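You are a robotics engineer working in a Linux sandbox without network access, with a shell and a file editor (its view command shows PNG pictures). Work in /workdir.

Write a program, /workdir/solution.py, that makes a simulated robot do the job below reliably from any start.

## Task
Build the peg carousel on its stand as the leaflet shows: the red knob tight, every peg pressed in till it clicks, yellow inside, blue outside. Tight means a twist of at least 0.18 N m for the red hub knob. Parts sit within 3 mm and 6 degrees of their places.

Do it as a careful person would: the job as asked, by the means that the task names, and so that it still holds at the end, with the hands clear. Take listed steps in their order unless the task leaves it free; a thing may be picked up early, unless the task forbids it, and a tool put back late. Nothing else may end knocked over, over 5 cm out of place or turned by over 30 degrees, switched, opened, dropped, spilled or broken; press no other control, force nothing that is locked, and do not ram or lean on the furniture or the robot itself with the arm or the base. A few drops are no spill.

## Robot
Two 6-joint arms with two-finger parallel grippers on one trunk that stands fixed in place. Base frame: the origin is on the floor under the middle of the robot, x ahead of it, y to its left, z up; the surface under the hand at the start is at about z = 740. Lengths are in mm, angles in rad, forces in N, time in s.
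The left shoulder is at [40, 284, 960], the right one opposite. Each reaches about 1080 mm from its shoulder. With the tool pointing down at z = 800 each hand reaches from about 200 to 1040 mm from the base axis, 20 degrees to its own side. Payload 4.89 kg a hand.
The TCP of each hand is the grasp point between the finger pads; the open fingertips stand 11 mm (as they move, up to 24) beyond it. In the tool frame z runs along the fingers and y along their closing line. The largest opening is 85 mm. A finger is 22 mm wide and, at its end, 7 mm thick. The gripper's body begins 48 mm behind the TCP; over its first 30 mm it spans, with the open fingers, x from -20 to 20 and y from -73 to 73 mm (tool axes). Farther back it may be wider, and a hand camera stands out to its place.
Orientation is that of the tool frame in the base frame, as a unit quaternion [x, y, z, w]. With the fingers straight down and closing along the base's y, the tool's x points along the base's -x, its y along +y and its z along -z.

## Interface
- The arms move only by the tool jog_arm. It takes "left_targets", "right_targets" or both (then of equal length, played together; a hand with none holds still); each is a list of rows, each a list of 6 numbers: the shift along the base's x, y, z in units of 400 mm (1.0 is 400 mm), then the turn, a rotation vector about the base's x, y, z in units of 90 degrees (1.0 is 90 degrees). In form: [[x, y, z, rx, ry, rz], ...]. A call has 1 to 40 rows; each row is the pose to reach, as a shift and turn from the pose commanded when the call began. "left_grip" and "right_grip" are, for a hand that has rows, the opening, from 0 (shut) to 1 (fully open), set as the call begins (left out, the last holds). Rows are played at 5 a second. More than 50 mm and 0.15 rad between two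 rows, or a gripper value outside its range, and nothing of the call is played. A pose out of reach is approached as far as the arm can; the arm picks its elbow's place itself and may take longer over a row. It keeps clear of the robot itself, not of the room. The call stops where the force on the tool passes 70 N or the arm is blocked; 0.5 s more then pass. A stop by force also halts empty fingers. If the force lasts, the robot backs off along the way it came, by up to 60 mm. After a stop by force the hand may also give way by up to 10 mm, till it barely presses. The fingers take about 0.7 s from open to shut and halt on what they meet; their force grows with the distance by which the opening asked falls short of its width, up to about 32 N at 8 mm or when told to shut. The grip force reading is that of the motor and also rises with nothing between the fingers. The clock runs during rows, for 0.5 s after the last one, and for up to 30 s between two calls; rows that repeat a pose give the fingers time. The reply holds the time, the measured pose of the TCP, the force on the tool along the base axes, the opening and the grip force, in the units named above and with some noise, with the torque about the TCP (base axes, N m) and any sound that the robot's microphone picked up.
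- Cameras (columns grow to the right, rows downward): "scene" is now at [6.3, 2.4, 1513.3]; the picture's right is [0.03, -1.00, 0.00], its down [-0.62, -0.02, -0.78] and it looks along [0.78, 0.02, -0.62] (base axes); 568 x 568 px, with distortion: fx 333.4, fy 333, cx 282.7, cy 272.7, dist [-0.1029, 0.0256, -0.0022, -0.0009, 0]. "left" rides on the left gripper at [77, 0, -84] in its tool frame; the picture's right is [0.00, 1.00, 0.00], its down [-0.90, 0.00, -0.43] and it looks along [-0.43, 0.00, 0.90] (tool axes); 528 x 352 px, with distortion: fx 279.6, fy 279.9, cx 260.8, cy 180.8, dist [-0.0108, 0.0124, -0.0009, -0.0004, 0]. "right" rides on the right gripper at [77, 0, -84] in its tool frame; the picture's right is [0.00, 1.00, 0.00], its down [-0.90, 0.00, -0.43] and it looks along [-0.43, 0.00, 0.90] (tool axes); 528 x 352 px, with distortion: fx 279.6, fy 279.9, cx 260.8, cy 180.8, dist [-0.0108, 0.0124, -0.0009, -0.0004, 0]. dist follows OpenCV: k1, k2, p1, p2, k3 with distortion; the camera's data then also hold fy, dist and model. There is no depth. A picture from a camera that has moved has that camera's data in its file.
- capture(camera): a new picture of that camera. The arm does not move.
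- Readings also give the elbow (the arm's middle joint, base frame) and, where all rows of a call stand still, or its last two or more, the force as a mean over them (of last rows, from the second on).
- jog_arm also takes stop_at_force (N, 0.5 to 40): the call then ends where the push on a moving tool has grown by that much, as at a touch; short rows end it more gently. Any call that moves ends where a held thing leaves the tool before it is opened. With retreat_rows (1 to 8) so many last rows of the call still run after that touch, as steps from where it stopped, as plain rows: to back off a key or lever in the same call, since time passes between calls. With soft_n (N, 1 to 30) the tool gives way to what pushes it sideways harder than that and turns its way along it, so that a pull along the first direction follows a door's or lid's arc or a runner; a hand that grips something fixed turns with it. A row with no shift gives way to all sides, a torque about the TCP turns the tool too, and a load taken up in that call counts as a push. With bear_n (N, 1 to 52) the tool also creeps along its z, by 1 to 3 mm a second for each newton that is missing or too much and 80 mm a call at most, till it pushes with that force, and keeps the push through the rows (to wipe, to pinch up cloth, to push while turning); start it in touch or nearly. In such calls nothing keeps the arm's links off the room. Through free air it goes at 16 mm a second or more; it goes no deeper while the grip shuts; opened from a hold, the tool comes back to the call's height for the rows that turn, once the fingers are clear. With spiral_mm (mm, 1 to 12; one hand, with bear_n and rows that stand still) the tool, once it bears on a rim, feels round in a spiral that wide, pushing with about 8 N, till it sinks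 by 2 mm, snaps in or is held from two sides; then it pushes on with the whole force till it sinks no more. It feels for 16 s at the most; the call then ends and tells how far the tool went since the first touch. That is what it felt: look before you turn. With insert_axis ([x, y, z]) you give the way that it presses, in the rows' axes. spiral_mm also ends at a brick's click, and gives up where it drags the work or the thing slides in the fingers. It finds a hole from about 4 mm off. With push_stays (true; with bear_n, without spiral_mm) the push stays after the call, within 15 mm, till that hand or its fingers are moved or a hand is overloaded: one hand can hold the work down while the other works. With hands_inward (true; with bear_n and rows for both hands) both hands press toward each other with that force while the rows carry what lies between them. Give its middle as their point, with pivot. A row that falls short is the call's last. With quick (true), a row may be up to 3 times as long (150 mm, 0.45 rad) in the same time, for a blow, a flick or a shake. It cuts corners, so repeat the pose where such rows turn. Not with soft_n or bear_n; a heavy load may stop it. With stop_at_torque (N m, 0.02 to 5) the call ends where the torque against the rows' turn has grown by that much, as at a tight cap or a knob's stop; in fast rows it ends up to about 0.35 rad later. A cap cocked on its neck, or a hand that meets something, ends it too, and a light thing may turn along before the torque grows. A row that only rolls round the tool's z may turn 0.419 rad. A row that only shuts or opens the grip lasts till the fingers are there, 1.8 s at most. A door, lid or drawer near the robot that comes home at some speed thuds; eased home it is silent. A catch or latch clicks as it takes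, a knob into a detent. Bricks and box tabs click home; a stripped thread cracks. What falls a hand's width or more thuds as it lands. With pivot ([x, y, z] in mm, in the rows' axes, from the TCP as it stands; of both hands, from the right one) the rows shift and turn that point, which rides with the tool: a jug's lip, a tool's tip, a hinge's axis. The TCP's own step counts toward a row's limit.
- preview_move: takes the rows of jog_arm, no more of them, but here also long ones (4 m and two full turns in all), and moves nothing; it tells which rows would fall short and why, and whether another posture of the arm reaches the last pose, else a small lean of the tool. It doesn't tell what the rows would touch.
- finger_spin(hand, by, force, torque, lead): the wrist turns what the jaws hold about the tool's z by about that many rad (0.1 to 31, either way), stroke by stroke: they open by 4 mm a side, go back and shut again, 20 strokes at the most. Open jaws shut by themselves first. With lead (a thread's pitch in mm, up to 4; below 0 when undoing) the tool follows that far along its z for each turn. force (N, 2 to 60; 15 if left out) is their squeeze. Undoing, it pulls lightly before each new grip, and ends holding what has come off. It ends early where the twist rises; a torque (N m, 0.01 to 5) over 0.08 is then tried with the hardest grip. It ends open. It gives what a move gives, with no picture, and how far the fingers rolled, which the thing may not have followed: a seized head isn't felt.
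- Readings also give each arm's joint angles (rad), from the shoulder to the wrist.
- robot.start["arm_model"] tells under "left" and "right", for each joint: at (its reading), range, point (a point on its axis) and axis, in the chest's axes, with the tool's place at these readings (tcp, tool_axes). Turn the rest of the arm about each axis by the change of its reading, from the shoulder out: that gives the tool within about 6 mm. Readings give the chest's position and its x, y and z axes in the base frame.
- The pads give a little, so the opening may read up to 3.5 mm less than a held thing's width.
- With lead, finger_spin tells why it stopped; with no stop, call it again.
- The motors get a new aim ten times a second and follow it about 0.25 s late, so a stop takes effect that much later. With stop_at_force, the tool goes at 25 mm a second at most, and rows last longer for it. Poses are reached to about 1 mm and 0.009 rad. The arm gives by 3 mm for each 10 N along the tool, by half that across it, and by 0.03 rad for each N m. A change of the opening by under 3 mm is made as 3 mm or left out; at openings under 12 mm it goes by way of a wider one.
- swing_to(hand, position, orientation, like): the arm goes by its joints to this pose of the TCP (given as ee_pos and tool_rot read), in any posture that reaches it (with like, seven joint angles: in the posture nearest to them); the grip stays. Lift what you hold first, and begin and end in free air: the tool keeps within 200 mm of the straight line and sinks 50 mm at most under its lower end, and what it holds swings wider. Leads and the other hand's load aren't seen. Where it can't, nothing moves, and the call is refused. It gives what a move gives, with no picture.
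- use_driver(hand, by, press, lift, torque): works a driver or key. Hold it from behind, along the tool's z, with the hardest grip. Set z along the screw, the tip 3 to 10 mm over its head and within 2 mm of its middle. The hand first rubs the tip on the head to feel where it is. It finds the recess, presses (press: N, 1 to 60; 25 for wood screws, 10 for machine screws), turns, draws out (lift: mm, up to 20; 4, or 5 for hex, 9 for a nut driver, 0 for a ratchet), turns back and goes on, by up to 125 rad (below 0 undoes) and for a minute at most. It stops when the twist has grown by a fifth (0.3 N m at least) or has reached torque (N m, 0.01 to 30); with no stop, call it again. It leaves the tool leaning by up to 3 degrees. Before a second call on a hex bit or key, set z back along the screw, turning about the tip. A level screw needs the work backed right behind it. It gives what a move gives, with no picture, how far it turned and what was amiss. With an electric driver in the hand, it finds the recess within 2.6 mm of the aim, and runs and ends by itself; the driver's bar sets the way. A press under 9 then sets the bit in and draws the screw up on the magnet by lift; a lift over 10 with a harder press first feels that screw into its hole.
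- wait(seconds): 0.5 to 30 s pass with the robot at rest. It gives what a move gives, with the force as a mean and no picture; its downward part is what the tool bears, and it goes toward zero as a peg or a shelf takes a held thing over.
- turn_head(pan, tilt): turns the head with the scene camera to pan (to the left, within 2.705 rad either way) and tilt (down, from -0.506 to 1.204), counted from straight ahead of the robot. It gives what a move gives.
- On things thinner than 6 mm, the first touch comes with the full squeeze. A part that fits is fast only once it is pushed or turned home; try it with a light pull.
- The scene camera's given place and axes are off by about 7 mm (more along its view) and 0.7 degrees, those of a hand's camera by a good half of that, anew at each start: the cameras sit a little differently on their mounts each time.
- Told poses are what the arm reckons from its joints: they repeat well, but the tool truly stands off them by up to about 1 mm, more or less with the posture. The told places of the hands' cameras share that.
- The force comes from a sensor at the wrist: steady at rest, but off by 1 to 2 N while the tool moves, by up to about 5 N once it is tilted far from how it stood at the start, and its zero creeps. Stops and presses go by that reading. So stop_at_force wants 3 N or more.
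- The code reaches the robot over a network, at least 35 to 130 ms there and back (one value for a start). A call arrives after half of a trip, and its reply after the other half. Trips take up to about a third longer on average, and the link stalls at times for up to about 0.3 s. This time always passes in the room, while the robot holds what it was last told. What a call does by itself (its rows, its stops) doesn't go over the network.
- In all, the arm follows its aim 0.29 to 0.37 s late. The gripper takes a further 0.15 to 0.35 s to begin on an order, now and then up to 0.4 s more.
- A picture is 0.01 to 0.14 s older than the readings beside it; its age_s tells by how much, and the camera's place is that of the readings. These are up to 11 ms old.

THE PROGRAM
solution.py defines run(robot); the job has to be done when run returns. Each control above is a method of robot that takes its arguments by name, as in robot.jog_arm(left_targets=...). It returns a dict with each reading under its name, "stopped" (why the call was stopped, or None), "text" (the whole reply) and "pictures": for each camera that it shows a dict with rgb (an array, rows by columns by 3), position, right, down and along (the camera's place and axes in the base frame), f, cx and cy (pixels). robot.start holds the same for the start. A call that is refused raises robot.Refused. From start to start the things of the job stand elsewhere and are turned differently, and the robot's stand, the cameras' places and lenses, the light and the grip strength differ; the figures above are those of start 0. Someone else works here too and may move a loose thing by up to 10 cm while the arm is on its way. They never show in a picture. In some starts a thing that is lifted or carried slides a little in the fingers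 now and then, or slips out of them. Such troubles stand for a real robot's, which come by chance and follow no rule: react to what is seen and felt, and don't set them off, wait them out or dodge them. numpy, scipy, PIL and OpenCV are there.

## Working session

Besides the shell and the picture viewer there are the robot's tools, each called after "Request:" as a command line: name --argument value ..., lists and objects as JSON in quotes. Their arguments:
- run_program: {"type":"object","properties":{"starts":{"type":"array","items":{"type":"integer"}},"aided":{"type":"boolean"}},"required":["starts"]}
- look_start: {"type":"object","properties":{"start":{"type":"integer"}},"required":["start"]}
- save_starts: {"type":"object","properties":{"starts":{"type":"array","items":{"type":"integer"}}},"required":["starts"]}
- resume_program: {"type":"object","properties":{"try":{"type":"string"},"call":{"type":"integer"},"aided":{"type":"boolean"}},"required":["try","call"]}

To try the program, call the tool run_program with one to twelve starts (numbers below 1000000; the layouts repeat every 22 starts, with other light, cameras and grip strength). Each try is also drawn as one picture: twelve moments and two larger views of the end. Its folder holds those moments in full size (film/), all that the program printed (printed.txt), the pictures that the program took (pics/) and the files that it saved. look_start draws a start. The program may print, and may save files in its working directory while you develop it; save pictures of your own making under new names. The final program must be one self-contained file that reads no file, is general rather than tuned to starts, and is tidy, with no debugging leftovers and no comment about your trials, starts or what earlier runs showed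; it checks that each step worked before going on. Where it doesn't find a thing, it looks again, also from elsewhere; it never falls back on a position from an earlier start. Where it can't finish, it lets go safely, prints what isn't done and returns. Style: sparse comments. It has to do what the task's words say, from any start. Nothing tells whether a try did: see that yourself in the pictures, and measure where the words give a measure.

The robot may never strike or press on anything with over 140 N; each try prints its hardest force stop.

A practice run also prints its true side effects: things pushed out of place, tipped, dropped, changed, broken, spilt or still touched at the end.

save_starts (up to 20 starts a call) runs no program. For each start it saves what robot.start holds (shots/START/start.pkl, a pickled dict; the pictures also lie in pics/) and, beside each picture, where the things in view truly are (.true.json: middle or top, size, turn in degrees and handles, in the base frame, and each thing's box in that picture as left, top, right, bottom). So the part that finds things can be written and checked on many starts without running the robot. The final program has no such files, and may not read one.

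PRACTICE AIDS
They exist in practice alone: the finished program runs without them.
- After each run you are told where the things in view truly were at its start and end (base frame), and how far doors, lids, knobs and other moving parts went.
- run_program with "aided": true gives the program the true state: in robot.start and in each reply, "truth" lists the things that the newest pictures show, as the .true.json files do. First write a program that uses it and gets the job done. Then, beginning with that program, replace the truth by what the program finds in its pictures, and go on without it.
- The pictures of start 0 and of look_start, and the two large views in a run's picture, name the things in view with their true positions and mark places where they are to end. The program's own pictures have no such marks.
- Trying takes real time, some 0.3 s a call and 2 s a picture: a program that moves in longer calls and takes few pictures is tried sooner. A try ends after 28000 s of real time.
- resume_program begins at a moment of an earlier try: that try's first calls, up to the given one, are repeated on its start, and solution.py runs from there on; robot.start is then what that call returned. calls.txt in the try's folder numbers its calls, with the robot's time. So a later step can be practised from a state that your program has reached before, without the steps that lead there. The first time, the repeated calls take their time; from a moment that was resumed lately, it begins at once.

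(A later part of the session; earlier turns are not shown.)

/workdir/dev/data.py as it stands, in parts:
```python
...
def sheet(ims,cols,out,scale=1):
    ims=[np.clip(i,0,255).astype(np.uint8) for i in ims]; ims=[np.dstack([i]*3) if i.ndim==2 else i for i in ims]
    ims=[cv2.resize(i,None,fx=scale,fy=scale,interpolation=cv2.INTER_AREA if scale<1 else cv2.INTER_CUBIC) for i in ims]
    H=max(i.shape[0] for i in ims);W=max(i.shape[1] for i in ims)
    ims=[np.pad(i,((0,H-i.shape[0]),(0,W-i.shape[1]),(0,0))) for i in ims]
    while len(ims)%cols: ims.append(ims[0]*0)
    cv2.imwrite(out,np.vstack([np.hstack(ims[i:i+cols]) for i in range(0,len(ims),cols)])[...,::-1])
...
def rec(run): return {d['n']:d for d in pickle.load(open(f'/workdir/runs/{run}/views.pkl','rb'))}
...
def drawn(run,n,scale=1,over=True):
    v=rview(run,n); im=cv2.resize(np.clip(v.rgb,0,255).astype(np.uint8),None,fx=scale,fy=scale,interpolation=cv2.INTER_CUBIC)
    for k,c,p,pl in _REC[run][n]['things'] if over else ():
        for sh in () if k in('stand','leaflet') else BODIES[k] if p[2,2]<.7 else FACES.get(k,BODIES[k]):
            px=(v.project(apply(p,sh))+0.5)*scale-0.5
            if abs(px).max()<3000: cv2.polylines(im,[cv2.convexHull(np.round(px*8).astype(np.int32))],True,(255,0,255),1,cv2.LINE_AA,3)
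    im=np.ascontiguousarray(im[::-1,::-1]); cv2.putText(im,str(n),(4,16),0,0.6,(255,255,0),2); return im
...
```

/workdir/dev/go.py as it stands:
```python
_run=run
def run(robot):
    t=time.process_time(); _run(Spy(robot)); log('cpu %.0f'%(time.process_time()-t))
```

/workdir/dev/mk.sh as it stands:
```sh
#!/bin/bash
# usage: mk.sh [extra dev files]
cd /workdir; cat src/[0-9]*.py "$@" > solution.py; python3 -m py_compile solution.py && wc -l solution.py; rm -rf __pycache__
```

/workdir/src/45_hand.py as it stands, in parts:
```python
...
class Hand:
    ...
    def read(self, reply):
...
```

View /tmp/f_disc.png

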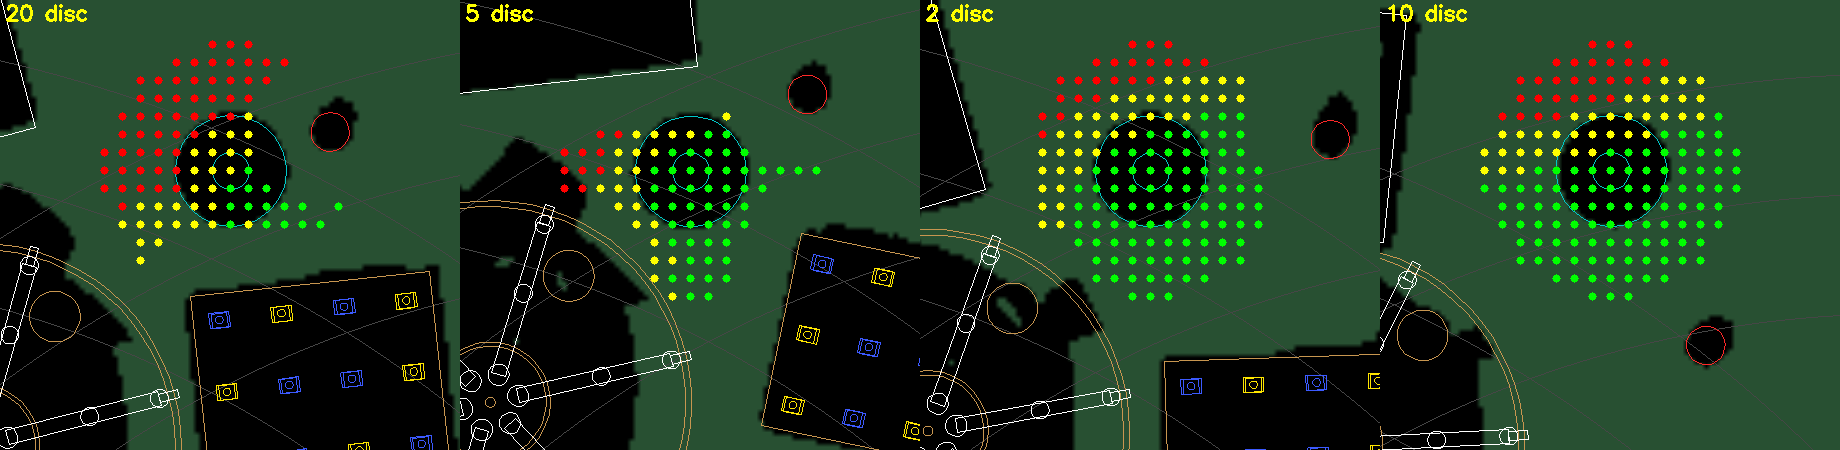

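```bash
cd /workdir; dev/mk.sh dev/trace.py dev/go.py; cat dev/res.sh dev/sum.py dev/lg.sh; tail -3 runs/026_start2205/calls.txt
```

```text
1955 solution.py
#!/bin/bash
# res.sh run snapshot lost sorts [extras]
printf "\nRUN,N,LOST,SORTS='$1',$2,$3,$4\n" > /tmp/res_args.py; shift 4; /workdir/dev/mk.sh dev/trace.py "$@" /tmp/res_args.py dev/res.py
import sys,re,glob,collections,numpy as np
for d in sorted(glob.glob(f'/workdir/runs/{sys.argv[1]}_*'),key=lambda d:int(d.split('start')[1])):
    L=open(d+'/log.txt').read().split('\n'); held=''
    ev=[]; F=0
    for l in L:
        if m:=re.search(r' pick \w+ (\w+ \w+)',l): held=m[1]
        n=l.split()[0] if l.strip() else ''
        if m:=re.search(r'SETBACK in (fit_part|inspect|recover) (.*)',l): ev.append(f'{n}:{m[2]}'.replace('the ','').replace(' is not where it was',' moved'))
        if 'left the tool' in l: ev.append(f'{n}:SLIP {held}')
        if m:=re.search(r'heard: ([^|]*)',l):
            if 'snap' not in m[1]: ev.append(f'{n}:HEARD {m[1][:20]}')
        if re.search(r' (push_home|put_away|drag|CRASH|REFUSED) ',l) and 'PLAN' not in l: ev.append(n+':'+l.split()[2])
        if 'spiral_mm' in l: ev.append(f'{n}:spiral {held}')
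        if m:=re.search(r' F (\[.*?\])',l): F=max(F,np.linalg.norm(eval(m[1])))
    ev=[e for e in ev if 'stopped on its way' not in e or not any(x.startswith(e.split(':')[0]+':SLIP') for x in ev)]
    print(d.split('/')[-1],'clicks',sum(bool(re.search('heard.*snap',l)) for l in L),'Fmax %.0f'%F,'; '.join(ev))
#!/bin/bash
# lg.sh run from to [pattern to drop]
awk -v a=$2 -v b=$3 '$1>=a && $1<=b' /workdir/runs/$1/log.txt | grep -vE "look (left|right)|${4:-zzzz}" | sed 's/  */ /g; s/^ *//; s/^\([0-9]*\) [0-9.]* /\1 /' | cut -c1-${W:-170}
170 319.1 s capture
171 326.9 s jog_arm
172 328.2 s jog_arm
```

Request:
run_program --starts '[42,64,86,71]'

```text
start 42: the program ran to its end; ended at 1200 s after 596 calls; force stops 0; side effects: none; picture: runs/030_start42/film.png
truly, at the start (base frame, mm): carousel arm middle [634.0, 462.0, 748.0], turned -70.0 degrees; carousel arm middle [582.0, 339.0, 748.0], turned -56.0 degrees; carousel arm middle [716.0, 479.0, 748.0], turned -82.0 degrees; carousel arm middle [765.0, 546.0, 748.0], turned -77.0 degrees; carousel arm middle [825.0, 470.0, 748.0], turned -75.0 degrees; carousel arm middle [913.0, 458.0, 748.0], turned -53.0 degrees; locking disc middle [1041.0, -16.0, 748.0], turned -70.0 degrees; red hub knob middle [1073.0, -98.0, 749.0], turned -52.0 degrees; yellow swivel peg middle [797.0, -19.0, 784.0], turned -84.0 degrees; yellow swivel peg middle [873.0, -167.0, 784.0], turned -84.0 degrees; yellow swivel peg middle [922.0, -58.0, 784.0], turned -84.0 degrees; yellow swivel peg middle [808.0, -122.0, 784.0], turned -84.0 degrees; yellow swivel peg middle [857.0, -12.0, 784.0], turned -84.0 degrees; yellow swivel peg middle [932.0, -161.0, 784.0], turned -84.0 degrees; blue swivel peg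 middle [862.0, -64.0, 784.0], turned -84.0 degrees; blue swivel peg middle [802.0, -70.0, 784.0], turned -84.0 degrees
truly, at the end (base frame, mm): carousel arm middle [835.0, 104.0, 837.0], turned -76.0 degrees; carousel arm middle [902.0, 169.0, 837.0], turned -15.0 degrees; carousel arm middle [723.0, 219.0, 837.0], turned 164.0 degrees; carousel arm middle [746.0, 130.0, 837.0], turned -136.0 degrees; carousel arm middle [789.0, 284.0, 837.0], turned 105.0 degrees; carousel arm middle [879.0, 259.0, 837.0], turned 45.0 degrees; locking disc middle [812.0, 193.0, 853.0], turned -35.0 degrees; red hub knob middle [812.0, 194.0, 870.0], turned -144.0 degrees; yellow swivel peg middle [721.0, 219.0, 873.0], turned -16.0 degrees; yellow swivel peg middle [836.0, 102.0, 873.0], turned -75.0 degrees; yellow swivel peg middle [880.0, 261.0, 873.0], turned 44.0 degrees; yellow swivel peg middle [904.0, 169.0, 873.0], turned -16.0 degrees; yellow swivel peg middle [744.0, 128.0, 873.0], turned -136.0 degrees; yellow swivel peg middle [789.0, 285.0, 873.0], turned -76.0 degrees; blue swivel peg middle [701.0, 87.0, 873.0], turned -136.0 degrees; blue swivel peg middle [663.0, 235.0, 873.0], turned -16.0 degrees
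Setback: the white arm is not where it was.
The carousel is built.

start 64: the program ran to its end; ended at 1248 s after 568 calls; force stops 0; side effects: none; picture: runs/030_start64/film.png
truly, at the start (base frame, mm): carousel arm middle [634.0, 462.0, 748.0], turned -70.0 degrees; carousel arm middle [582.0, 339.0, 748.0], turned -56.0 degrees; carousel arm middle [716.0, 479.0, 748.0], turned -82.0 degrees; carousel arm middle [765.0, 546.0, 748.0], turned -77.0 degrees; carousel arm middle [825.0, 470.0, 748.0], turned -75.0 degrees; carousel arm middle [913.0, 458.0, 748.0], turned -53.0 degrees; locking disc middle [1041.0, -16.0, 748.0], turned -70.0 degrees; red hub knob middle [1073.0, -98.0, 749.0], turned -52.0 degrees; yellow swivel peg middle [797.0, -19.0, 784.0], turned -84.0 degrees; yellow swivel peg middle [873.0, -167.0, 784.0], turned -84.0 degrees; yellow swivel peg middle [922.0, -58.0, 784.0], turned -84.0 degrees; yellow swivel peg middle [808.0, -122.0, 784.0], turned -84.0 degrees; yellow swivel peg middle [857.0, -12.0, 784.0], turned -84.0 degrees; yellow swivel peg middle [932.0, -161.0, 784.0], turned -84.0 degrees; blue swivel peg middle [862.0, -64.0, 784.0], turned -84.0 degrees; blue swivel peg middle [802.0, -70.0, 784.0], turned -84.0 degrees
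truly, at the end (base frame, mm): carousel arm middle [836.0, 104.0, 837.0], turned -75.0 degrees; carousel arm middle [902.0, 169.0, 837.0], turned -16.0 degrees; carousel arm middle [723.0, 219.0, 837.0], turned 164.0 degrees; carousel arm middle [747.0, 129.0, 837.0], turned -135.0 degrees; carousel arm middle [789.0, 284.0, 837.0], turned 105.0 degrees; carousel arm middle [878.0, 259.0, 837.0], turned 45.0 degrees; locking disc middle [813.0, 194.0, 853.0], turned -27.0 degrees; red hub knob middle [1366.0, -137.0, 756.0], turned -150.0 degrees; yellow swivel peg middle [797.0, -19.0, 784.0], turned -84.0 degrees; yellow swivel peg middle [873.0, -167.0, 784.0], turned -84.0 degrees; yellow swivel peg middle [922.0, -58.0, 784.0], turned -84.0 degrees; yellow swivel peg middle [808.0, -122.0, 784.0], turned -84.0 degrees; yellow swivel peg middle [857.0, -12.0, 784.0], turned -84.0 degrees; yellow swivel peg middle [932.0, -161.0, 784.0], turned -84.0 degrees; blue swivel peg middle [862.0, -64.0, 784.0], turned -84.0 degrees; blue swivel peg middle [802.0, -70.0, 784.0], turned -84.0 degrees
Setback: the red knob has slipped out.
Setback: no red knob can be found and reached.
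Setback: no red knob can be found and reached.
Setback: no red knob can be found and reached.
Setback: no red knob can be found and reached.
Setback: no red knob can be found and reached.
Setback: no red knob can be found and reached.
Not done: no red knob can be found and reached; 1 x red knob not fitted; 6 x yellow peg not fitted; 6 x blue peg not fitted.

start 86: the program ran to its end; ended at 1108 s after 574 calls; force stops 0; side effects: none; picture: runs/030_start86/film.png
truly, at the start (base frame, mm): carousel arm middle [634.0, 462.0, 748.0], turned -70.0 degrees; carousel arm middle [582.0, 339.0, 748.0], turned -56.0 degrees; carousel arm middle [716.0, 479.0, 748.0], turned -82.0 degrees; carousel arm middle [765.0, 546.0, 748.0], turned -77.0 degrees; carousel arm middle [825.0, 470.0, 748.0], turned -75.0 degrees; carousel arm middle [913.0, 458.0, 748.0], turned -53.0 degrees; locking disc middle [1041.0, -16.0, 748.0], turned -70.0 degrees; red hub knob middle [1073.0, -98.0, 749.0], turned -52.0 degrees; yellow swivel peg middle [797.0, -19.0, 784.0], turned -84.0 degrees; yellow swivel peg middle [873.0, -167.0, 784.0], turned -84.0 degrees; yellow swivel peg middle [922.0, -58.0, 784.0], turned -84.0 degrees; yellow swivel peg middle [808.0, -122.0, 784.0], turned -84.0 degrees; yellow swivel peg middle [857.0, -12.0, 784.0], turned -84.0 degrees; yellow swivel peg middle [932.0, -161.0, 784.0], turned -84.0 degrees; blue swivel peg middle [862.0, -64.0, 784.0], turned -84.0 degrees; blue swivel peg middle [802.0, -70.0, 784.0], turned -84.0 degrees
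truly, at the end (base frame, mm): carousel arm middle [835.0, 105.0, 837.0], turned -75.0 degrees; carousel arm middle [901.0, 170.0, 837.0], turned -15.0 degrees; carousel arm middle [723.0, 220.0, 837.0], turned 165.0 degrees; carousel arm middle [746.0, 130.0, 837.0], turned -135.0 degrees; carousel arm middle [789.0, 285.0, 837.0], turned 105.0 degrees; carousel arm middle [878.0, 260.0, 837.0], turned 45.0 degrees; locking disc middle [812.0, 195.0, 853.0], turned -35.0 degrees; red hub knob middle [812.0, 195.0, 870.0], turned -148.0 degrees; yellow swivel peg middle [721.0, 220.0, 873.0], turned -16.0 degrees; yellow swivel peg middle [836.0, 103.0, 873.0], turned -75.0 degrees; yellow swivel peg middle [879.0, 261.0, 873.0], turned 45.0 degrees; yellow swivel peg middle [903.0, 169.0, 873.0], turned -15.0 degrees; yellow swivel peg middle [744.0, 128.0, 873.0], turned -136.0 degrees; yellow swivel peg middle [788.0, 287.0, 873.0], turned -76.0 degrees; blue swivel peg middle [702.0, 86.0, 873.0], turned -136.0 degrees; blue swivel peg middle [663.0, 236.0, 873.0], turned -16.0 degrees
The carousel is built.

start 71: the program ran to its end; ended at 1145 s after 593 calls; force stops 0; side effects: none; picture: runs/030_start71/film.png
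truly, at the start (base frame, mm): carousel arm middle [594.0, 396.0, 748.0], turned -68.0 degrees; carousel arm middle [661.0, 415.0, 748.0], turned -58.0 degrees; carousel arm middle [719.0, 464.0, 748.0], turned -84.0 degrees; carousel arm middle [778.0, 469.0, 748.0], turned -79.0 degrees; carousel arm middle [924.0, 466.0, 748.0], turned -56.0 degrees; carousel arm middle [822.0, 533.0, 748.0], turned -60.0 degrees; locking disc middle [997.0, 14.0, 748.0], turned -75.0 degrees; red hub knob middle [1061.0, -83.0, 749.0], turned -69.0 degrees; yellow swivel peg middle [802.0, -71.0, 784.0], turned -102.0 degrees; yellow swivel peg middle [829.0, -236.0, 784.0], turned -102.0 degrees; yellow swivel peg middle [909.0, -146.0, 784.0], turned -102.0 degrees; yellow swivel peg middle [781.0, -172.0, 784.0], turned -102.0 degrees; yellow swivel peg middle [861.0, -83.0, 784.0], turned -102.0 degrees; yellow swivel peg middle [888.0, -248.0, 784.0], turned -102.0 degrees; blue swivel peg middle [850.0, -134.0, 784.0], turned -102.0 degrees; blue swivel peg middle [792.0, -122.0, 784.0], turned -102.0 degrees
truly, at the end (base frame, mm): carousel arm middle [827.0, 91.0, 837.0], turned -76.0 degrees; carousel arm middle [873.0, 245.0, 837.0], turned 43.0 degrees; carousel arm middle [784.0, 272.0, 837.0], turned 103.0 degrees; carousel arm middle [716.0, 208.0, 837.0], turned 164.0 degrees; carousel arm middle [894.0, 155.0, 837.0], turned -16.0 degrees; carousel arm middle [738.0, 117.0, 837.0], turned -136.0 degrees; locking disc middle [805.0, 182.0, 853.0], turned -65.0 degrees; red hub knob middle [805.0, 181.0, 870.0], turned 126.0 degrees; yellow swivel peg middle [736.0, 116.0, 873.0], turned -136.0 degrees; yellow swivel peg middle [783.0, 274.0, 873.0],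 turned -77.0 degrees; yellow swivel peg middle [827.0, 89.0, 873.0], turned -76.0 degrees; yellow swivel peg middle [896.0, 155.0, 873.0], turned -17.0 degrees; yellow swivel peg middle [875.0, 246.0, 873.0], turned 43.0 degrees; yellow swivel peg middle [714.0, 209.0, 873.0], turned 164.0 degrees; blue swivel peg middle [656.0, 225.0, 873.0], turned 164.0 degrees; blue swivel peg middle [694.0, 74.0, 873.0], turned -136.0 degrees
Setback: the white arm has slipped out.
The carousel is built.
```

```bash
cd /workdir; python3 dev/sum.py 030 | cut -c1-400; grep -nE " pick .*(disc|knob)|PLAN" runs/030_start{42,64,86,71}/log.txt | cut -c1-200 | head -40
```

```text
030_start42 clicks 12 Fmax 22 61:white arm moved; 143:drag; 526:spiral blue peg
030_start64 clicks 0 Fmax 4 135:drag; 145:drag; 178:SLIP red knob; 178:HEARD thud ; 178:red knob has slipped out; 248:no red knob can be found and reached; 311:no red knob can be found and reached; 375:no red knob can be found and reached; 439:no red knob can be found and reached; 503:no red knob can be found and reached; 567:no red knob can be found and reached
030_start71 clicks 10 Fmax 52 79:SLIP white arm; 79:HEARD thud ; 79:white arm has slipped out; 240:push_home; 422:push_home
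030_start86 clicks 12 Fmax 22 134:drag; 521:spiral blue peg
runs/030_start42/log.txt:231: 143  251.7    stopover PLAN teal disc [1042.  -15.  748.] False 
runs/030_start42/log.txt:232: 143  251.7    clearing PLAN teal disc [1042.  -15.  748.] False 
runs/030_start42/log.txt:234: 143  251.7    drag PLAN teal disc [1042.  -15.  748.] True (2.1s)
runs/030_start42/log.txt:247: 153  278.9 pick right teal disc rest 0 [1041.83  -34.59  740.  ] rpy[ 0.   0.  -3.1] lean -40
runs/030_start42/log.txt:273: 168  302.0    stopover PLAN red knob [1073.  -97.  752.] True 
runs/030_start42/log.txt:274: 168  302.0 pick right red knob rest 0 [1073.34  -97.14  740.  ] rpy[ 0.   0.  15.6] lean -45
runs/030_start42/log.txt:295: 182  331.9 pick left red knob rest 0 [ 717.2  -109.28  740.  ] rpy[  0.   0. -90.] lean 0
runs/030_start42/log.txt:528: 337  747.6    stopover PLAN yellow peg [ 933. -161.  784.] True 
runs/030_start64/log.txt:216: 135  235.9    stopover PLAN teal disc [1041.  -16.  748.] False 
runs/030_start64/log.txt:217: 135  235.9    clearing PLAN teal disc [1041.  -16.  748.] False 
runs/030_start64/log.txt:219: 135  235.9    drag PLAN teal disc [1041.  -16.  748.] True (2.1s)
runs/030_start64/log.txt:232: 145  263.1    stopover PLAN teal disc [1041.  -35.  748.] False 
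runs/030_start64/log.txt:233: 145  263.1    clearing PLAN teal disc [1041.  -35.  748.] False 
runs/030_start64/log.txt:235: 145  263.1    drag PLAN teal disc [1041.  -35.  748.] True (2.0s)
runs/030_start64/log.txt:247: 154  282.9 pick right teal disc rest 0 [1024.24  -25.14  740.  ] rpy[0.  0.  9.3] lean -35
runs/030_start64/log.txt:275: 170  310.4    stopover PLAN red knob [1073.  -98.  752.] True 
runs/030_start64/log.txt:276: 170  310.4 pick right red knob rest 0 [1072.63  -98.31  740.  ] rpy[ 0.   0.  15.9] lean -45
runs/030_start86/log.txt:214: 134  223.9    stopover PLAN teal disc [1040.  -16.  748.] False 
runs/030_start86/log.txt:215: 134  223.9    clearing PLAN teal disc [1040.  -16.  748.] False 
runs/030_start86/log.txt:217: 134  223.9    drag PLAN teal disc [1040.  -16.  748.] True (2.2s)
runs/030_start86/log.txt:230: 144  250.1 pick right teal disc rest 0 [1029.36  -32.17  740.  ] rpy[ 0.   0.  -4.7] lean -35
runs/030_start86/log.txt:257: 159  272.8    stopover PLAN red knob [1072.  -98.  752.] True 
runs/030_start86/log.txt:258: 159  272.8 pick right red knob rest 0 [1072.36  -97.65  740.  ] rpy[ 0.   0.  14.7] lean -45
runs/030_start86/log.txt:279: 173  301.6 pick left red knob rest 0 [ 716.45 -110.64  740.  ] rpy[  0.   0. -90.] lean 0
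runs/030_start86/log.txt:515: 330  705.1    stopover PLAN yellow peg [ 932. -161.  784.] True 
runs/030_start71/log.txt:234: 146  247.4 pick right teal disc rest 0 [996.4   14.33 740.  ] rpy[ 0.   0.  -5.8] lean 30
runs/030_start71/log.txt:262: 163  280.5    stopover PLAN red knob [1061.  -83.  752.] True 
runs/030_start71/log.txt:263: 163  280.5 pick right red knob rest 0 [1060.81  -82.53  740.  ] rpy[ 0.   0.  -1.7] lean -40
runs/030_start71/log.txt:284: 177  309.9 pick left red knob rest 0 [674.67 -88.39 740.  ] rpy[  0.   0. 180.] lean 0
runs/030_start71/log.txt:803: 541 1052.2    stopover PLAN blue peg [920. -95. 784.] True 
```

```bash
cd /workdir; W=260 dev/lg.sh 030_start64 170 184; echo; W=220 dev/lg.sh 030_start42 143 182 'fit|notice'; echo; W=200 dev/lg.sh 030_start71 226 250 'fit|notice'
```

```text
170 fit disc share 0.66 moved [ 0.3 -0.39 0. ] rpy[ 0. 0. -0.7]
170 fit_part ('knob', 'red') =====
170 stopover PLAN red knob [1073. -98. 752.] True 
170 pick right red knob rest 0 [1072.63 -98.31 740. ] rpy[ 0. 0. 15.9] lean -45
171 jog_ r 16 p [1042.3, -122.6, 799.5] F [0.7, -0.1, 0.1] o 44.5 
172 fit knob share 0.87 moved [0.48 0.28 0. ] rpy[0. 0. 0.2]
173 jog_ r 1 p [1042.2, -122.6, 799.5] F [0.5, -0.1, 0.4] o 44.5 
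174 jog_ r 3 {'stop_at_force': 6} p [1066.0, -103.3, 768.6] F [0.3, -0.8, 0.6] o 44.5 
175 jog_ r 1 {'right_grip': 0.0} p [1065.9, -103.4, 768.8] F [0.5, -0.6, 0.7] o 32.4 
176 fit knob share 0.81 moved [-0.22 -0.6 0. ] rpy[ 0. 0. -1.]
177 jog_ r 2 {'stop_at_force': 20} p [1066.3, -103.6, 790.9] F [1.1, 0.0, -0.1] o 32.4 
177 set_down [ 717.48 -111.05 740. ] rpy[ 0. 0. -90.]
178 jog_ r 22 p [994.0, -73.2, 904.5] F [0.9, -0.2, -0.2] o 0.0 heard: thud | stopped in row 19 (right hand): the held thing left the tool; the commanded pose is now the measured one
178 SETBACK in set_down the red knob has slipped out
178 SETBACK in fit_part the red knob has slipped out
178 recover 
178 search 
179 jog_ r 16 p [908.4, -110.8, 939.6] F [0.2, -0.3, -0.4] o 0.0 
180 jog_ r 1 {'right_grip': 1.0} p [908.3, -110.7, 939.6] F [0.0, -0.3, -0.2] o 85.2 
181 notice loose {'arm': 0, 'disc': 0, 'knob': 0, 'peg': 12}
181 spot_stray False
182 jog_ r 5 p [882.1, -51.1, 939.5] F [0.8, -0.8, -0.1] o 85.2 
183 notice loose {'arm': 0, 'disc': 0, 'knob': 0, 'peg': 12}
183 spot_stray False
184 jog_ r 22 p [1008.5, -134.2, 945.4] F [0.4, -0.1, -0.5] o 85.2 

143 stopover PLAN teal disc [1042. -15. 748.] False 
143 clearing PLAN teal disc [1042. -15. 748.] False 
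143 drag 
143 drag PLAN teal disc [1042. -15. 748.] True (2.1s)
144 jog_ l 20 p [399.6, 560.0, 1100.3] F [-0.2, 0.3, 0.3] o 19.6 
145 jog_ r 1 {'right_grip': 0.0} p [400.0, -560.1, 1099.8] F [0.2, 0.3, 0.0] o 0.0 
146 jog_ r 22 p [1013.2, -270.3, 928.3] F [1.3, 0.8, 0.6] o 0.0 
147 jog_ r 8 p [1020.1, -53.6, 777.7] F [1.8, 0.6, 0.9] o 0.0 
148 jog_ r 1 {'stop_at_force': 3} p [1020.4, -53.3, 771.0] F [2.5, 0.9, 2.4] o 0.0 stopped in row 1 (right hand): FORCE
149 jog_ r 5 {'stop_at_force': 30} p [1020.7, -72.6, 771.0] F [2.4, 2.6, 4.2] o 0.0 
150 jog_ r 1 p [1020.6, -73.1, 778.6] F [2.2, 0.6, 0.5] o 0.0 
150 search 
151 jog_ r 8 p [1001.4, -65.5, 957.8] F [1.5, 0.6, 0.2] o 0.0 
152 jog_ r 1 {'right_grip': 1.0} p [1001.4, -65.4, 957.8] F [1.6, 0.4, 0.2] o 85.2 
153 pick right teal disc rest 0 [1041.83 -34.59 740. ] rpy[ 0. 0. -3.1] lean -40
154 jog_ r 1 {'right_grip': 0.52} p [1001.3, -65.4, 957.8] F [1.6, 0.6, 0.2] o 44.9 
155 jog_ r 7 p [1015.2, -59.2, 803.8] F [2.3, 1.0, 1.1] o 44.9 
157 jog_ r 1 p [1015.2, -59.1, 803.9] F [2.4, 1.1, 1.2] o 44.9 
158 jog_ r 3 {'stop_at_force': 6} p [1036.3, -39.6, 769.8] F [2.3, 1.2, 1.4] o 44.9 
159 jog_ r 1 {'right_grip': 0.0} p [1036.7, -39.5, 770.0] F [2.2, 1.0, 1.9] o 31.6 
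161 jog_ r 2 {'stop_at_force': 20} p [1036.3, -39.4, 805.7] F [2.2, 0.9, -0.1] o 31.6 
162 jog_ r 20 p [810.1, 186.5, 911.3] F [2.2, 0.8, 1.5] o 31.6 
163 check_grip 
163 slip_on [812.2 195.72 845.24] rpy[ 0. 0. 29.3]
164 jog_ r 1 p [810.9, 188.4, 906.5] F [2.4, 0.4, 1.3] o 31.6 
165 jog_ r 3 {'stop_at_force': 5} p [810.8, 188.5, 875.2] F [2.7, 0.6, 2.5] o 31.6 stopped in row 3 (right hand): FORCE
165 lower HEIGHT -0.0
165 leave 
166 jog_ r 1 {'right_grip': 0.52} p [810.7, 188.5, 875.2] F [2.6, 0.5, 1.5] o 44.4 
167 jog_ r 4 p [802.4, 160.8, 909.3] F [3.0, 0.8, 1.3] o 44.4 
168 stopover PLAN red knob [1073. -97. 752.] True 
168 pick right red knob rest 0 [1073.34 -97.14 740. ] rpy[ 0. 0. 15.6] lean -45
169 jog_ r 16 p [1042.9, -120.9, 798.6] F [2.7, 0.9, 1.2] o 44.4 
171 jog_ r 1 p [1042.8, -120.8, 799.5] F [2.9, 1.2, 1.6] o 44.4 
172 jog_ r 3 {'stop_at_force': 6} p [1066.2, -102.0, 769.5] F [2.5, 1.0, 0.7] o 44.4 
173 jog_ r 1 {'right_grip': 0.0} p [1066.2, -102.1, 769.3] F [2.5, 0.9, 0.8] o 32.4 
175 jog_ r 2 {'stop_at_force': 20} p [1066.3, -102.0, 791.1] F [2.6, 1.3, 0.1] o 32.4 
175 set_down [ 717.2 -109.28 740. ] rpy[ 0. 0. -90.]
176 jog_ r 22 p [956.9, -67.3, 897.8] F [1.4, 0.5, -0.1] o 32.4 
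177 jog_ r 22 p [723.8, -98.9, 935.5] F [-0.4, 0.6, -2.1] o 32.4 
178 jog_ r 9 p [714.1, -101.3, 790.9] F [-0.7, 0.5, -1.4] o 32.4 
179 check_grip 
180 jog_ r 2 {'stop_at_force': 4} p [714.3, -101.2, 768.6] F [-0.9, 0.6, -0.8] o 32.4 stopped in row 2 (right hand): FORCE
180 lower HEIGHT -0.7
181 jog_ r 1 {'right_grip': 0.53} p [714.3, -101.2, 768.7] F [-1.2, 0.5, -1.5] o 45.6 
182 jog_ r 4 p [702.3, -73.3, 799.1] F [-0.6, -0.1, -2.1] o 45.6 
182 pick left red knob rest 0 [ 717.2 -109.28 740. ] rpy[ 0. 0. -90.] lean 0

226 jog_ r 2 p [736.9, 114.7, 916.1] F [-0.1, 0.2, 0.4] o 12.2 
227 jog_ r 2 {'stop_at_force': 5} p [736.9, 113.9, 903.2] F [0.1, 0.5, 1.3] o 12.2 stopped in row 2 (right hand): FORCE
227 lower HEIGHT -0.3
228 jog_ r 1 p [736.9, 113.9, 903.2] F [-0.2, -0.1, 4.7] o 12.2 
229 jog_ r 1 p [736.9, 113.9, 903.2] F [-1.0, -0.5, 10.0] o 12.2 
230 jog_ r 1 p [736.9, 113.9, 903.2] F [-1.2, -0.7, 13.4] o 12.2 
231 jog_ r 1 p [736.9, 114.0, 903.2] F [-1.7, -1.2, 18.5] o 12.2 
232 jog_ r 1 p [736.9, 114.0, 903.2] F [-2.2, -1.6, 22.1] o 12.2 
233 jog_ r 1 p [736.9, 114.0, 903.2] F [-3.7, -2.8, 27.2] o 12.2 
234 jog_ r 1 p [736.9, 114.0, 903.2] F [-4.5, -3.2, 30.6] o 12.2 
235 jog_ r 1 p [736.9, 114.0, 903.1] F [-5.7, -4.2, 35.8] o 12.2 
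236 jog_ r 1 p [737.1, 114.1, 902.9] F [-5.6, -4.1, 38.8] o 12.2 
237 jog_ r 1 p [737.2, 115.2, 896.2] F [-0.7, -0.2, 31.9] o 12.2 
238 jog_ r 1 p [736.6, 115.4, 896.6] F [0.9, 0.4, 0.5] o 12.2 
239 jog_ r 1 {'right_grip': 0.28} p [736.6, 115.4, 896.8] F [0.3, 0.5, 0.9] o 23.9 
240 jog_ r 4 p [736.7, 115.2, 938.8] F [0.1, 0.0, 0.2] o 23.9 
240 push_home 
241 jog_ r 22 p [616.9, -464.5, 1149.9] F [0.2, 0.1, 0.7] o 23.9 
242 jog_ r 11 p [400.0, -559.4, 1100.0] F [0.4, 0.2, 0.6] o 23.9 
243 jog_ l 1 {'left_grip': 0.0} p [400.2, 559.9, 1099.5] F [-0.1, -0.3, 0.1] o 0.0 
244 jog_ l 21 p [736.9, 114.5, 950.5] F [-0.4, -0.3, 0.0] o 0.0 
245 jog_ l 1 {'stop_at_force': 4} p [737.6, 115.0, 934.6] F [0.0, 0.1, 0.7] o 0.0 stopped in row 1 (left hand): FORCE
246 jog_ l 1 p [737.6, 115.0, 934.5] F [-0.4, -0.3, 4.2] o 0.0 
247 jog_ l 1 p [737.8, 114.9, 934.5] F [-1.2, 0.4, 9.8] o 0.0 
248 jog_ l 1 p [738.0, 114.8, 934.5] F [-1.6, 0.5, 14.4] o 0.0 
249 jog_ l 1 p [737.6, 114.9, 934.4] F [-1.5, 0.7, 19.0] o 0.0 
250 jog_ l 1 p [738.1, 114.8, 934.4] F [-2.4, 0.8, 23.1] o 0.0 
```

```bash
cd /workdir; W=200 dev/lg.sh 030_start71 215 226 'notice'; W=200 dev/lg.sh 030_start71 250 260 'fit|notice'; grep -B1 -h "heard" runs/030_start71/log.txt | sed 's/  */ /g' | cut -c1-170 | grep -v '^--';  W=200 dev/lg.sh 030_start71 405 442 'notice'
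```

```text
215 jog_ r 3 p [800.5, -69.9, 856.1] F [-0.3, -0.1, 1.4] o 23.6 
216 fit peg share 0.96 moved [-0.84 -0.62 -0. ] rpy[0. 0. 0.]
217 jog_ r 1 p [801.7, -70.6, 856.2] F [0.1, 0.1, 0.8] o 23.6 
218 jog_ r 3 {'stop_at_force': 6} p [801.7, -70.6, 814.3] F [-0.3, 0.2, 1.1] o 23.6 
219 jog_ r 1 {'right_grip': 0.0} p [801.7, -70.7, 814.4] F [-0.5, 0.4, 1.2] o 12.2 
220 fit peg share 0.74 moved [ 0.49 -0.05 -0. ] rpy[0. 0. 0.]
221 jog_ r 1 {'stop_at_force': 20} p [801.7, -70.5, 833.3] F [0.1, 0.3, 0.5] o 12.2 
222 jog_ r 17 p [737.3, 114.9, 922.5] F [-0.2, 0.2, 1.0] o 12.2 
224 jog_ r 2 p [721.4, 130.4, 922.2] F [0.0, 0.0, 0.6] o 12.2 
225 check_grip 
225 fit peg share 0.88 moved [ 0.34 0.16 -0. ] rpy[-0. 0. -0.]
225 fit_pose share 0.99 moved [-0.36 -0.21 0. ] rpy[ 0. 0. -0.] 
225 fit arm share 0.86 moved [-0.05 0.1 0. ] rpy[0. 0. 0.1]
225 slip_on [737.11 114.86 834.96] rpy[ 0. 0. 44.9]
226 jog_ r 2 p [736.9, 114.7, 916.1] F [-0.1, 0.2, 0.4] o 12.2 
250 jog_ l 1 p [738.1, 114.8, 934.4] F [-2.4, 0.8, 23.1] o 0.0 
251 jog_ l 1 p [737.9, 114.7, 934.4] F [-2.8, 1.3, 28.9] o 0.0 
252 jog_ l 1 p [737.9, 114.7, 934.4] F [-3.4, 1.3, 32.3] o 0.0 
253 jog_ l 1 p [738.1, 114.6, 934.3] F [-3.9, 1.7, 38.0] o 0.0 
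254 jog_ l 1 p [738.5, 114.3, 934.4] F [-4.2, 1.6, 41.7] o 0.0 
255 jog_ l 1 p [738.9, 114.1, 934.4] F [-4.9, 2.0, 47.6] o 0.0 
256 jog_ l 1 p [738.5, 114.1, 934.4] F [-5.0, 2.1, 50.8] o 0.0 
257 jog_ l 2 p [737.5, 114.5, 935.5] F [0.1, -0.2, 0.2] o 0.0 
258 jog_ l 2 p [736.5, 114.8, 951.2] F [0.0, -0.5, -0.5] o 0.0 
258 pick right yellow peg rest 0 [ 888.13 -247.64 745.9 ] rpy[-0.6 0.1 78.3] lean 5
259 jog_ l 21 p [400.1, 559.6, 1099.8] F [0.2, -0.3, -0.1] o 0.0 
260 jog_ r 22 p [886.1, -251.0, 857.4] F [-0.2, -0.2, 1.1] o 23.9 
 78 134.4 jog_ l 2 {'stop_at_force': 20} p [809.6, 556.7, 788.6] F [0.0, 0.2, -0.7] o 12.2 
 79 136.0 jog_ l 22 p [810.5, 557.4, 932.4] F [0.1, 0.1, -0.3] o 0.0 heard: thud | stopped in row 6 (left hand): the held thing left the tool; the commanded pose is now t
 276 636.5 jog_ r 1 p [711.7, 207.3, 907.8] F [-1.0, -0.4, 18.0] o 12.2 
 277 637.4 jog_ r 1 p [711.5, 207.4, 903.9] F [0.1, 0.0, 15.3] o 12.2 heard: snap
 302 681.4 jog_ l 1 p [893.1, 156.3, 910.5] F [-2.4, 0.1, 14.2] o 12.2 
 303 682.3 jog_ l 1 p [893.5, 156.2, 906.5] F [-1.3, 0.0, 11.8] o 12.2 heard: snap
 329 720.4 jog_ r 1 p [827.3, 84.4, 909.8] F [-2.6, 0.2, 22.6] o 12.2 
 330 721.3 jog_ r 1 p [827.6, 84.8, 905.6] F [-2.2, 0.8, 19.6] o 12.2 heard: snap
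 353 764.0 jog_ l 1 p [872.7, 244.1, 911.5] F [-1.2, 0.1, 12.6] o 12.2 
 354 765.0 jog_ l 1 p [872.8, 244.1, 907.3] F [-0.3, 0.1, 11.3] o 12.2 heard: snap
 379 803.5 jog_ r 1 p [785.4, 265.5, 904.8] F [-1.3, 2.1, 13.7] o 12.2 
 380 804.4 jog_ r 1 p [785.2, 265.4, 901.0] F [-0.7, 2.0, 11.8] o 12.2 heard: snap
 461 932.8 jog_ r 1 p [655.9, 225.1, 907.1] F [-1.3, -1.5, 15.5] o 12.2 
 462 933.7 jog_ r 1 p [656.0, 225.3, 903.0] F [-1.0, -0.1, 13.2] o 12.2 heard: snap
 483 964.0 jog_ r 1 p [839.0, 29.2, 907.5] F [-1.1, 0.2, 14.0] o 12.2 
 484 965.0 jog_ r 1 p [839.0, 29.3, 903.8] F [-0.3, 0.9, 12.4] o 12.2 heard: snap
 508 1006.1 jog_ l 1 p [948.4, 137.4, 909.6] F [0.0, -0.2, 12.4] o 12.2 
 509 1007.1 jog_ l 1 p [948.4, 137.3, 906.7] F [0.7, 0.0, 11.7] o 12.2 heard: snap
 536 1046.4 jog_ l 1 p [912.4, 280.9, 907.2] F [0.6, 0.4, 22.7] o 12.2 
 537 1047.3 jog_ l 1 p [912.7, 281.3, 903.0] F [1.6, 0.5, 21.2] o 12.2 heard: snap
 580 1121.5 jog_ l 1 p [768.5, 332.0, 908.0] F [-4.6, 0.0, 21.1] o 12.2 
 581 1122.4 jog_ l 1 p [768.4, 331.9, 904.5] F [-4.5, -0.1, 18.2] o 12.2 heard: snap
406 jog_ r 2 p [677.8, 88.9, 922.6] F [0.0, -0.1, 0.3] o 12.2 
407 check_grip 
407 fit peg share 1.00 moved [-0.03 0.09 -0. ] rpy[0. 0. 0.]
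407 fit_pose share 0.92 moved [-0.79 -0.29 0. ] rpy[ 0. 0. -0.] 
407 fit arm share 0.81 moved [-0.05 0. 0. ] rpy[0. 0. 0.1]
407 slip_on [692.46 74.06 834.96] rpy[ 0. 0. 43.8]
408 jog_ r 2 p [692.2, 73.8, 916.1] F [-0.2, 0.7, 0.8] o 12.2 
409 jog_ r 2 {'stop_at_force': 5} p [692.3, 73.8, 902.8] F [0.1, 0.3, 1.2] o 12.2 stopped in row 2 (right hand): FORCE
409 lower HEIGHT -0.5
410 jog_ r 1 p [692.3, 73.8, 902.8] F [-0.8, -0.3, 5.3] o 12.2 
411 jog_ r 1 p [692.2, 73.8, 902.8] F [-1.8, -0.8, 10.7] o 12.2 
412 jog_ r 1 p [692.2, 73.8, 902.8] F [-2.4, -1.4, 14.3] o 12.2 
413 jog_ r 1 p [692.2, 73.8, 902.8] F [-3.1, -2.1, 19.6] o 12.2 
414 jog_ r 1 p [692.3, 73.8, 902.8] F [-3.9, -2.5, 23.3] o 12.2 
415 jog_ r 1 p [692.3, 73.8, 902.7] F [-5.1, -3.3, 29.0] o 12.2 
416 jog_ r 1 p [692.3, 73.8, 902.7] F [-5.8, -3.9, 32.6] o 12.2 
417 jog_ r 1 p [692.6, 74.0, 902.5] F [-6.2, -4.1, 38.0] o 12.2 
418 jog_ r 1 p [692.8, 74.0, 901.3] F [-5.7, -2.1, 40.2] o 12.2 
419 jog_ r 1 p [692.6, 74.3, 895.3] F [-5.3, -1.8, 34.1] o 12.2 
420 jog_ r 1 p [692.6, 73.4, 896.0] F [-0.1, 0.4, 1.1] o 12.2 
421 jog_ r 1 {'right_grip': 0.28} p [692.6, 73.5, 896.1] F [-0.1, 0.4, 1.2] o 23.9 
422 jog_ r 4 p [692.2, 73.7, 938.4] F [0.0, -0.1, 0.7] o 23.9 
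422 push_home 
423 jog_ r 22 p [538.1, -494.5, 1124.0] F [-0.2, 0.0, 0.9] o 23.9 
424 jog_ r 8 p [399.8, -560.3, 1100.3] F [0.8, 0.4, 0.8] o 23.9 
425 jog_ l 1 {'left_grip': 0.0} p [400.2, 559.2, 1100.5] F [0.2, -0.4, -0.3] o 0.0 
426 jog_ l 22 p [692.5, 73.1, 951.5] F [-0.4, -0.3, 0.1] o 0.0 
427 jog_ l 1 {'stop_at_force': 4} p [692.2, 73.5, 934.6] F [0.0, -0.6, 0.8] o 0.0 stopped in row 1 (left hand): FORCE
428 jog_ l 1 p [692.3, 73.4, 934.5] F [-0.5, -0.4, 4.1] o 0.0 
429 jog_ l 1 p [692.6, 73.3, 934.5] F [-1.2, 0.0, 10.0] o 0.0 
430 jog_ l 1 p [692.9, 73.4, 934.6] F [-1.8, -0.2, 15.6] o 0.0 
431 jog_ l 1 p [693.3, 73.0, 934.6] F [-2.4, 0.6, 19.3] o 0.0 
432 jog_ l 1 p [693.2, 73.3, 934.6] F [-2.4, -1.0, 23.1] o 0.0 
433 jog_ l 1 p [693.3, 72.9, 934.5] F [-3.2, 0.9, 28.3] o 0.0 
434 jog_ l 1 p [693.5, 73.1, 934.4] F [-3.8, -0.1, 32.7] o 0.0 
435 jog_ l 1 p [693.8, 72.6, 934.4] F [-4.4, 1.2, 38.4] o 0.0 
436 jog_ l 1 p [693.4, 72.9, 934.3] F [-4.5, 0.5, 42.0] o 0.0 
437 jog_ l 1 p [694.3, 72.8, 934.3] F [-5.4, 0.4, 48.0] o 0.0 
438 jog_ l 1 p [694.1, 72.8, 934.3] F [-5.4, 0.7, 51.9] o 0.0 
439 jog_ l 2 p [694.2, 73.0, 935.3] F [0.1, -0.4, -0.3] o 0.0 
440 jog_ l 2 p [692.1, 74.3, 951.2] F [0.1, -0.5, -0.7] o 0.0 
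440 fit_part ('peg', 'blue') =====
440 pick right blue peg rest 0 [ 850.24 -133.08 745.87] rpy[-0.7 -0.2 78.3] lean 0
441 jog_ l 22 p [400.5, 559.9, 1099.6] F [-0.1, -0.3, -0.3] o 0.0 
442 jog_ r 22 p [848.4, -144.7, 863.8] F [-0.2, 0.1, 1.2] o 23.9 
```

```bash
cd /workdir; W=200 dev/lg.sh 030_start71 72 104; grep -E "slip_on" runs/030_start71/log.txt | head -6; python3 dev/v.py 030_start71 1.7 2 0 224 407; cat dev/v.py
```

```text
72 jog_ l 4 p [810.0, 556.3, 796.3] F [0.2, 0.2, 0.6] o 20.1 
73 fit arm share 0.95 moved [-0.51 0.17 0. ] rpy[0. 0. 0.]
74 jog_ l 1 p [809.6, 556.5, 796.5] F [0.0, 0.2, 0.6] o 20.1 
75 jog_ l 2 {'stop_at_force': 6} p [809.8, 556.8, 766.8] F [-0.2, 0.3, 0.5] o 20.1 
76 jog_ l 1 {'left_grip': 0.0} p [809.8, 556.8, 767.0] F [0.3, 0.4, 0.4] o 12.2 
77 fit arm share 0.95 moved [0.29 0.29 0. ] rpy[ 0. 0. -0.4]
78 jog_ l 2 {'stop_at_force': 20} p [809.6, 556.7, 788.6] F [0.0, 0.2, -0.7] o 12.2 
79 jog_ l 22 p [810.5, 557.4, 932.4] F [0.1, 0.1, -0.3] o 0.0 heard: thud | stopped in row 6 (left hand): the held thing left the tool; the commanded pose is now the measured one
79 SETBACK in fit_part the white arm has slipped out
79 recover 
79 search 
80 jog_ l 13 p [835.5, 536.1, 962.5] F [-0.7, 0.5, 0.0] o 0.0 
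81 jog_ l 1 {'left_grip': 1.0} p [835.6, 536.1, 962.4] F [-0.3, 0.6, -0.2] o 85.1 
82 notice loose {'arm': 4, 'disc': 1, 'knob': 1, 'peg': 12}
82 fit_part ('arm', 'white') =====
82 pick left white arm rest 0 [568.24 460.26 740. ] rpy[ 0. 0. -67.6] lean 0
83 jog_ l 1 {'left_grip': 0.24} p [835.6, 536.1, 962.4] F [-0.5, 0.6, 0.0] o 20.5 
84 jog_ l 15 p [584.7, 420.4, 796.4] F [0.7, 0.4, 0.3] o 20.5 
85 fit arm share 0.98 moved [-0.58 0.06 0. ] rpy[0. 0. 0.]
86 jog_ l 1 p [584.7, 420.5, 796.4] F [1.1, 0.3, 0.3] o 20.5 
87 jog_ l 2 {'stop_at_force': 6} p [584.1, 421.3, 766.8] F [0.1, -0.2, 0.6] o 20.5 
88 jog_ l 1 {'left_grip': 0.0} p [584.1, 421.3, 766.7] F [0.1, 0.0, 0.2] o 12.2 
89 fit arm share 0.95 moved [ 0.38 -0.14 0. ] rpy[0. 0. 0.3]
90 jog_ l 2 {'stop_at_force': 20} p [584.3, 421.4, 788.7] F [0.1, 0.1, -0.8] o 12.2 
91 jog_ l 22 p [820.0, 117.2, 877.7] F [0.0, 0.2, 0.3] o 12.2 
92 jog_ l 1 p [820.1, 117.2, 878.0] F [0.3, -0.2, 0.1] o 12.2 
93 check_grip 
93 fit arm share 0.94 moved [-0.41 -0.39 0. ] rpy[ 0. 0. -0.]
93 fit_pose share 0.94 moved [ 0.04 -0.01 0. ] rpy[ 0. 0. -0.] 
93 slip_on [810.65 158.41 828.96] rpy[ 0. 0. -76.8]
94 jog_ l 1 p [820.1, 117.3, 872.5] F [0.0, 0.2, -0.1] o 12.2 
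95 jog_ l 2 {'stop_at_force': 5} p [820.3, 117.1, 855.7] F [0.3, -0.3, 0.9] o 12.2 stopped in row 2 (left hand): FORCE
95 lower HEIGHT -0.1
95 leave 
96 jog_ l 1 {'left_grip': 0.24} p [820.3, 117.1, 855.7] F [0.4, 0.0, 0.4] o 20.1 
97 jog_ l 3 p [820.0, 117.2, 885.5] F [0.0, 0.2, -0.6] o 20.1 
98 fit arm share 0.96 moved [-0.06 -0.04 0. ] rpy[0. 0. 0.1]
98 fit_part ('arm', 'white') =====
98 pick left white arm rest 0 [711.66 533.09 740. ] rpy[ 0. 0. -83.9] lean 0
99 jog_ l 22 p [716.2, 490.5, 797.1] F [0.4, 0.5, 0.7] o 20.1 
100 jog_ l 1 p [716.1, 490.5, 796.9] F [0.1, 0.6, 0.2] o 20.1 
101 fit arm share 0.96 moved [-0.15 0.4 0. ] rpy[ 0. 0. -0.1]
102 jog_ l 1 p [717.0, 490.3, 796.9] F [-0.3, 0.4, 0.0] o 20.1 
103 jog_ l 2 {'stop_at_force': 6} p [716.6, 490.5, 766.2] F [0.1, 0.2, 0.0] o 20.1 
104 jog_ l 1 {'left_grip': 0.0} p [716.6, 490.6, 766.1] F [0.1, 0.1, 0.4] o 12.2 
  50   92.5 slip_on [827.8  174.7  828.96] rpy[  0.    0.  -16.8]
  65  115.7 slip_on [822.65 198.23 828.96] rpy[ 0.   0.  43.2]
  93  159.6 slip_on [810.65 158.41 828.96] rpy[  0.    0.  -76.8]
 109  186.1 slip_on [799.8  204.73 828.96] rpy[  0.    0.  103.2]
 125  212.5 slip_on [787.9  165.24 828.96] rpy[   0.     0.  -136.8]
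 141  241.9 slip_on [782.06 188.68 828.96] rpy[  0.    0.  163.2]
# usage: v.py run scale cols overlay n...
exec(open('/workdir/dev/data.py').read())
run=sys.argv[1]; R=rec(run); N=[min(R,key=lambda k:abs(k-int(n))) for n in sys.argv[5:]]
sheet([drawn(run,n,float(sys.argv[2]),int(sys.argv[4])) for n in N],int(sys.argv[3]),'/tmp/a.png')
```

```bash
cd /workdir; W=200 dev/lg.sh 030_start71 114 131 | grep -E "pick|fit|HEIGHT|grip': 0.0"; cat > /tmp/c.py <<'E'
exec(open('/workdir/dev/data.py').read())
run='030_start71'; R=rec(run); print([n for n in R if 80<n<225])
sheet([drawn(run,n,1.8,0) for n in (82,117,101,130)],2,'/tmp/a.png')
E
python3 /tmp/c.py
```

```text
114 fit arm share 0.96 moved [0.12 0.08 0. ] rpy[ 0. 0. -0.2]
114 fit_part ('arm', 'white') =====
114 pick left white arm rest 0 [777.62 616.39 740. ] rpy[ 0. 0. -85.2] lean 0
117 fit arm share 0.94 moved [-0. 0.27 0. ] rpy[ 0. 0. -0.1]
120 jog_ l 1 {'left_grip': 0.0} p [781.6, 573.6, 766.5] F [0.0, 0.4, 0.2] o 12.2 
121 fit arm share 0.90 moved [ 0.02 -0.07 0. ] rpy[ 0. 0. -0.1]
125 fit arm share 0.92 moved [ 0.24 0.03 -0. ] rpy[ 0. 0. -0.]
125 fit_pose share 0.98 moved [0.05 0.33 0. ] rpy[ 0. 0. -0.] 
127 lower HEIGHT 0.1
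130 fit arm share 0.92 moved [-0.25 -0.33 0. ] rpy[0. 0. 0.1]
130 fit_part ('arm', 'white') =====
130 pick left white arm rest 0 [764.51 536.82 740. ] rpy[ 0. 0. -79.] lean 0
[82, 85, 89, 93, 98, 101, 105, 109, 114, 117, 121, 125, 130, 133, 137, 141, 146, 151, 155, 158, 163, 166, 170, 174, 183, 187, 190, 194, 197, 200, 203, 207, 209, 211, 216, 220, 223]
```

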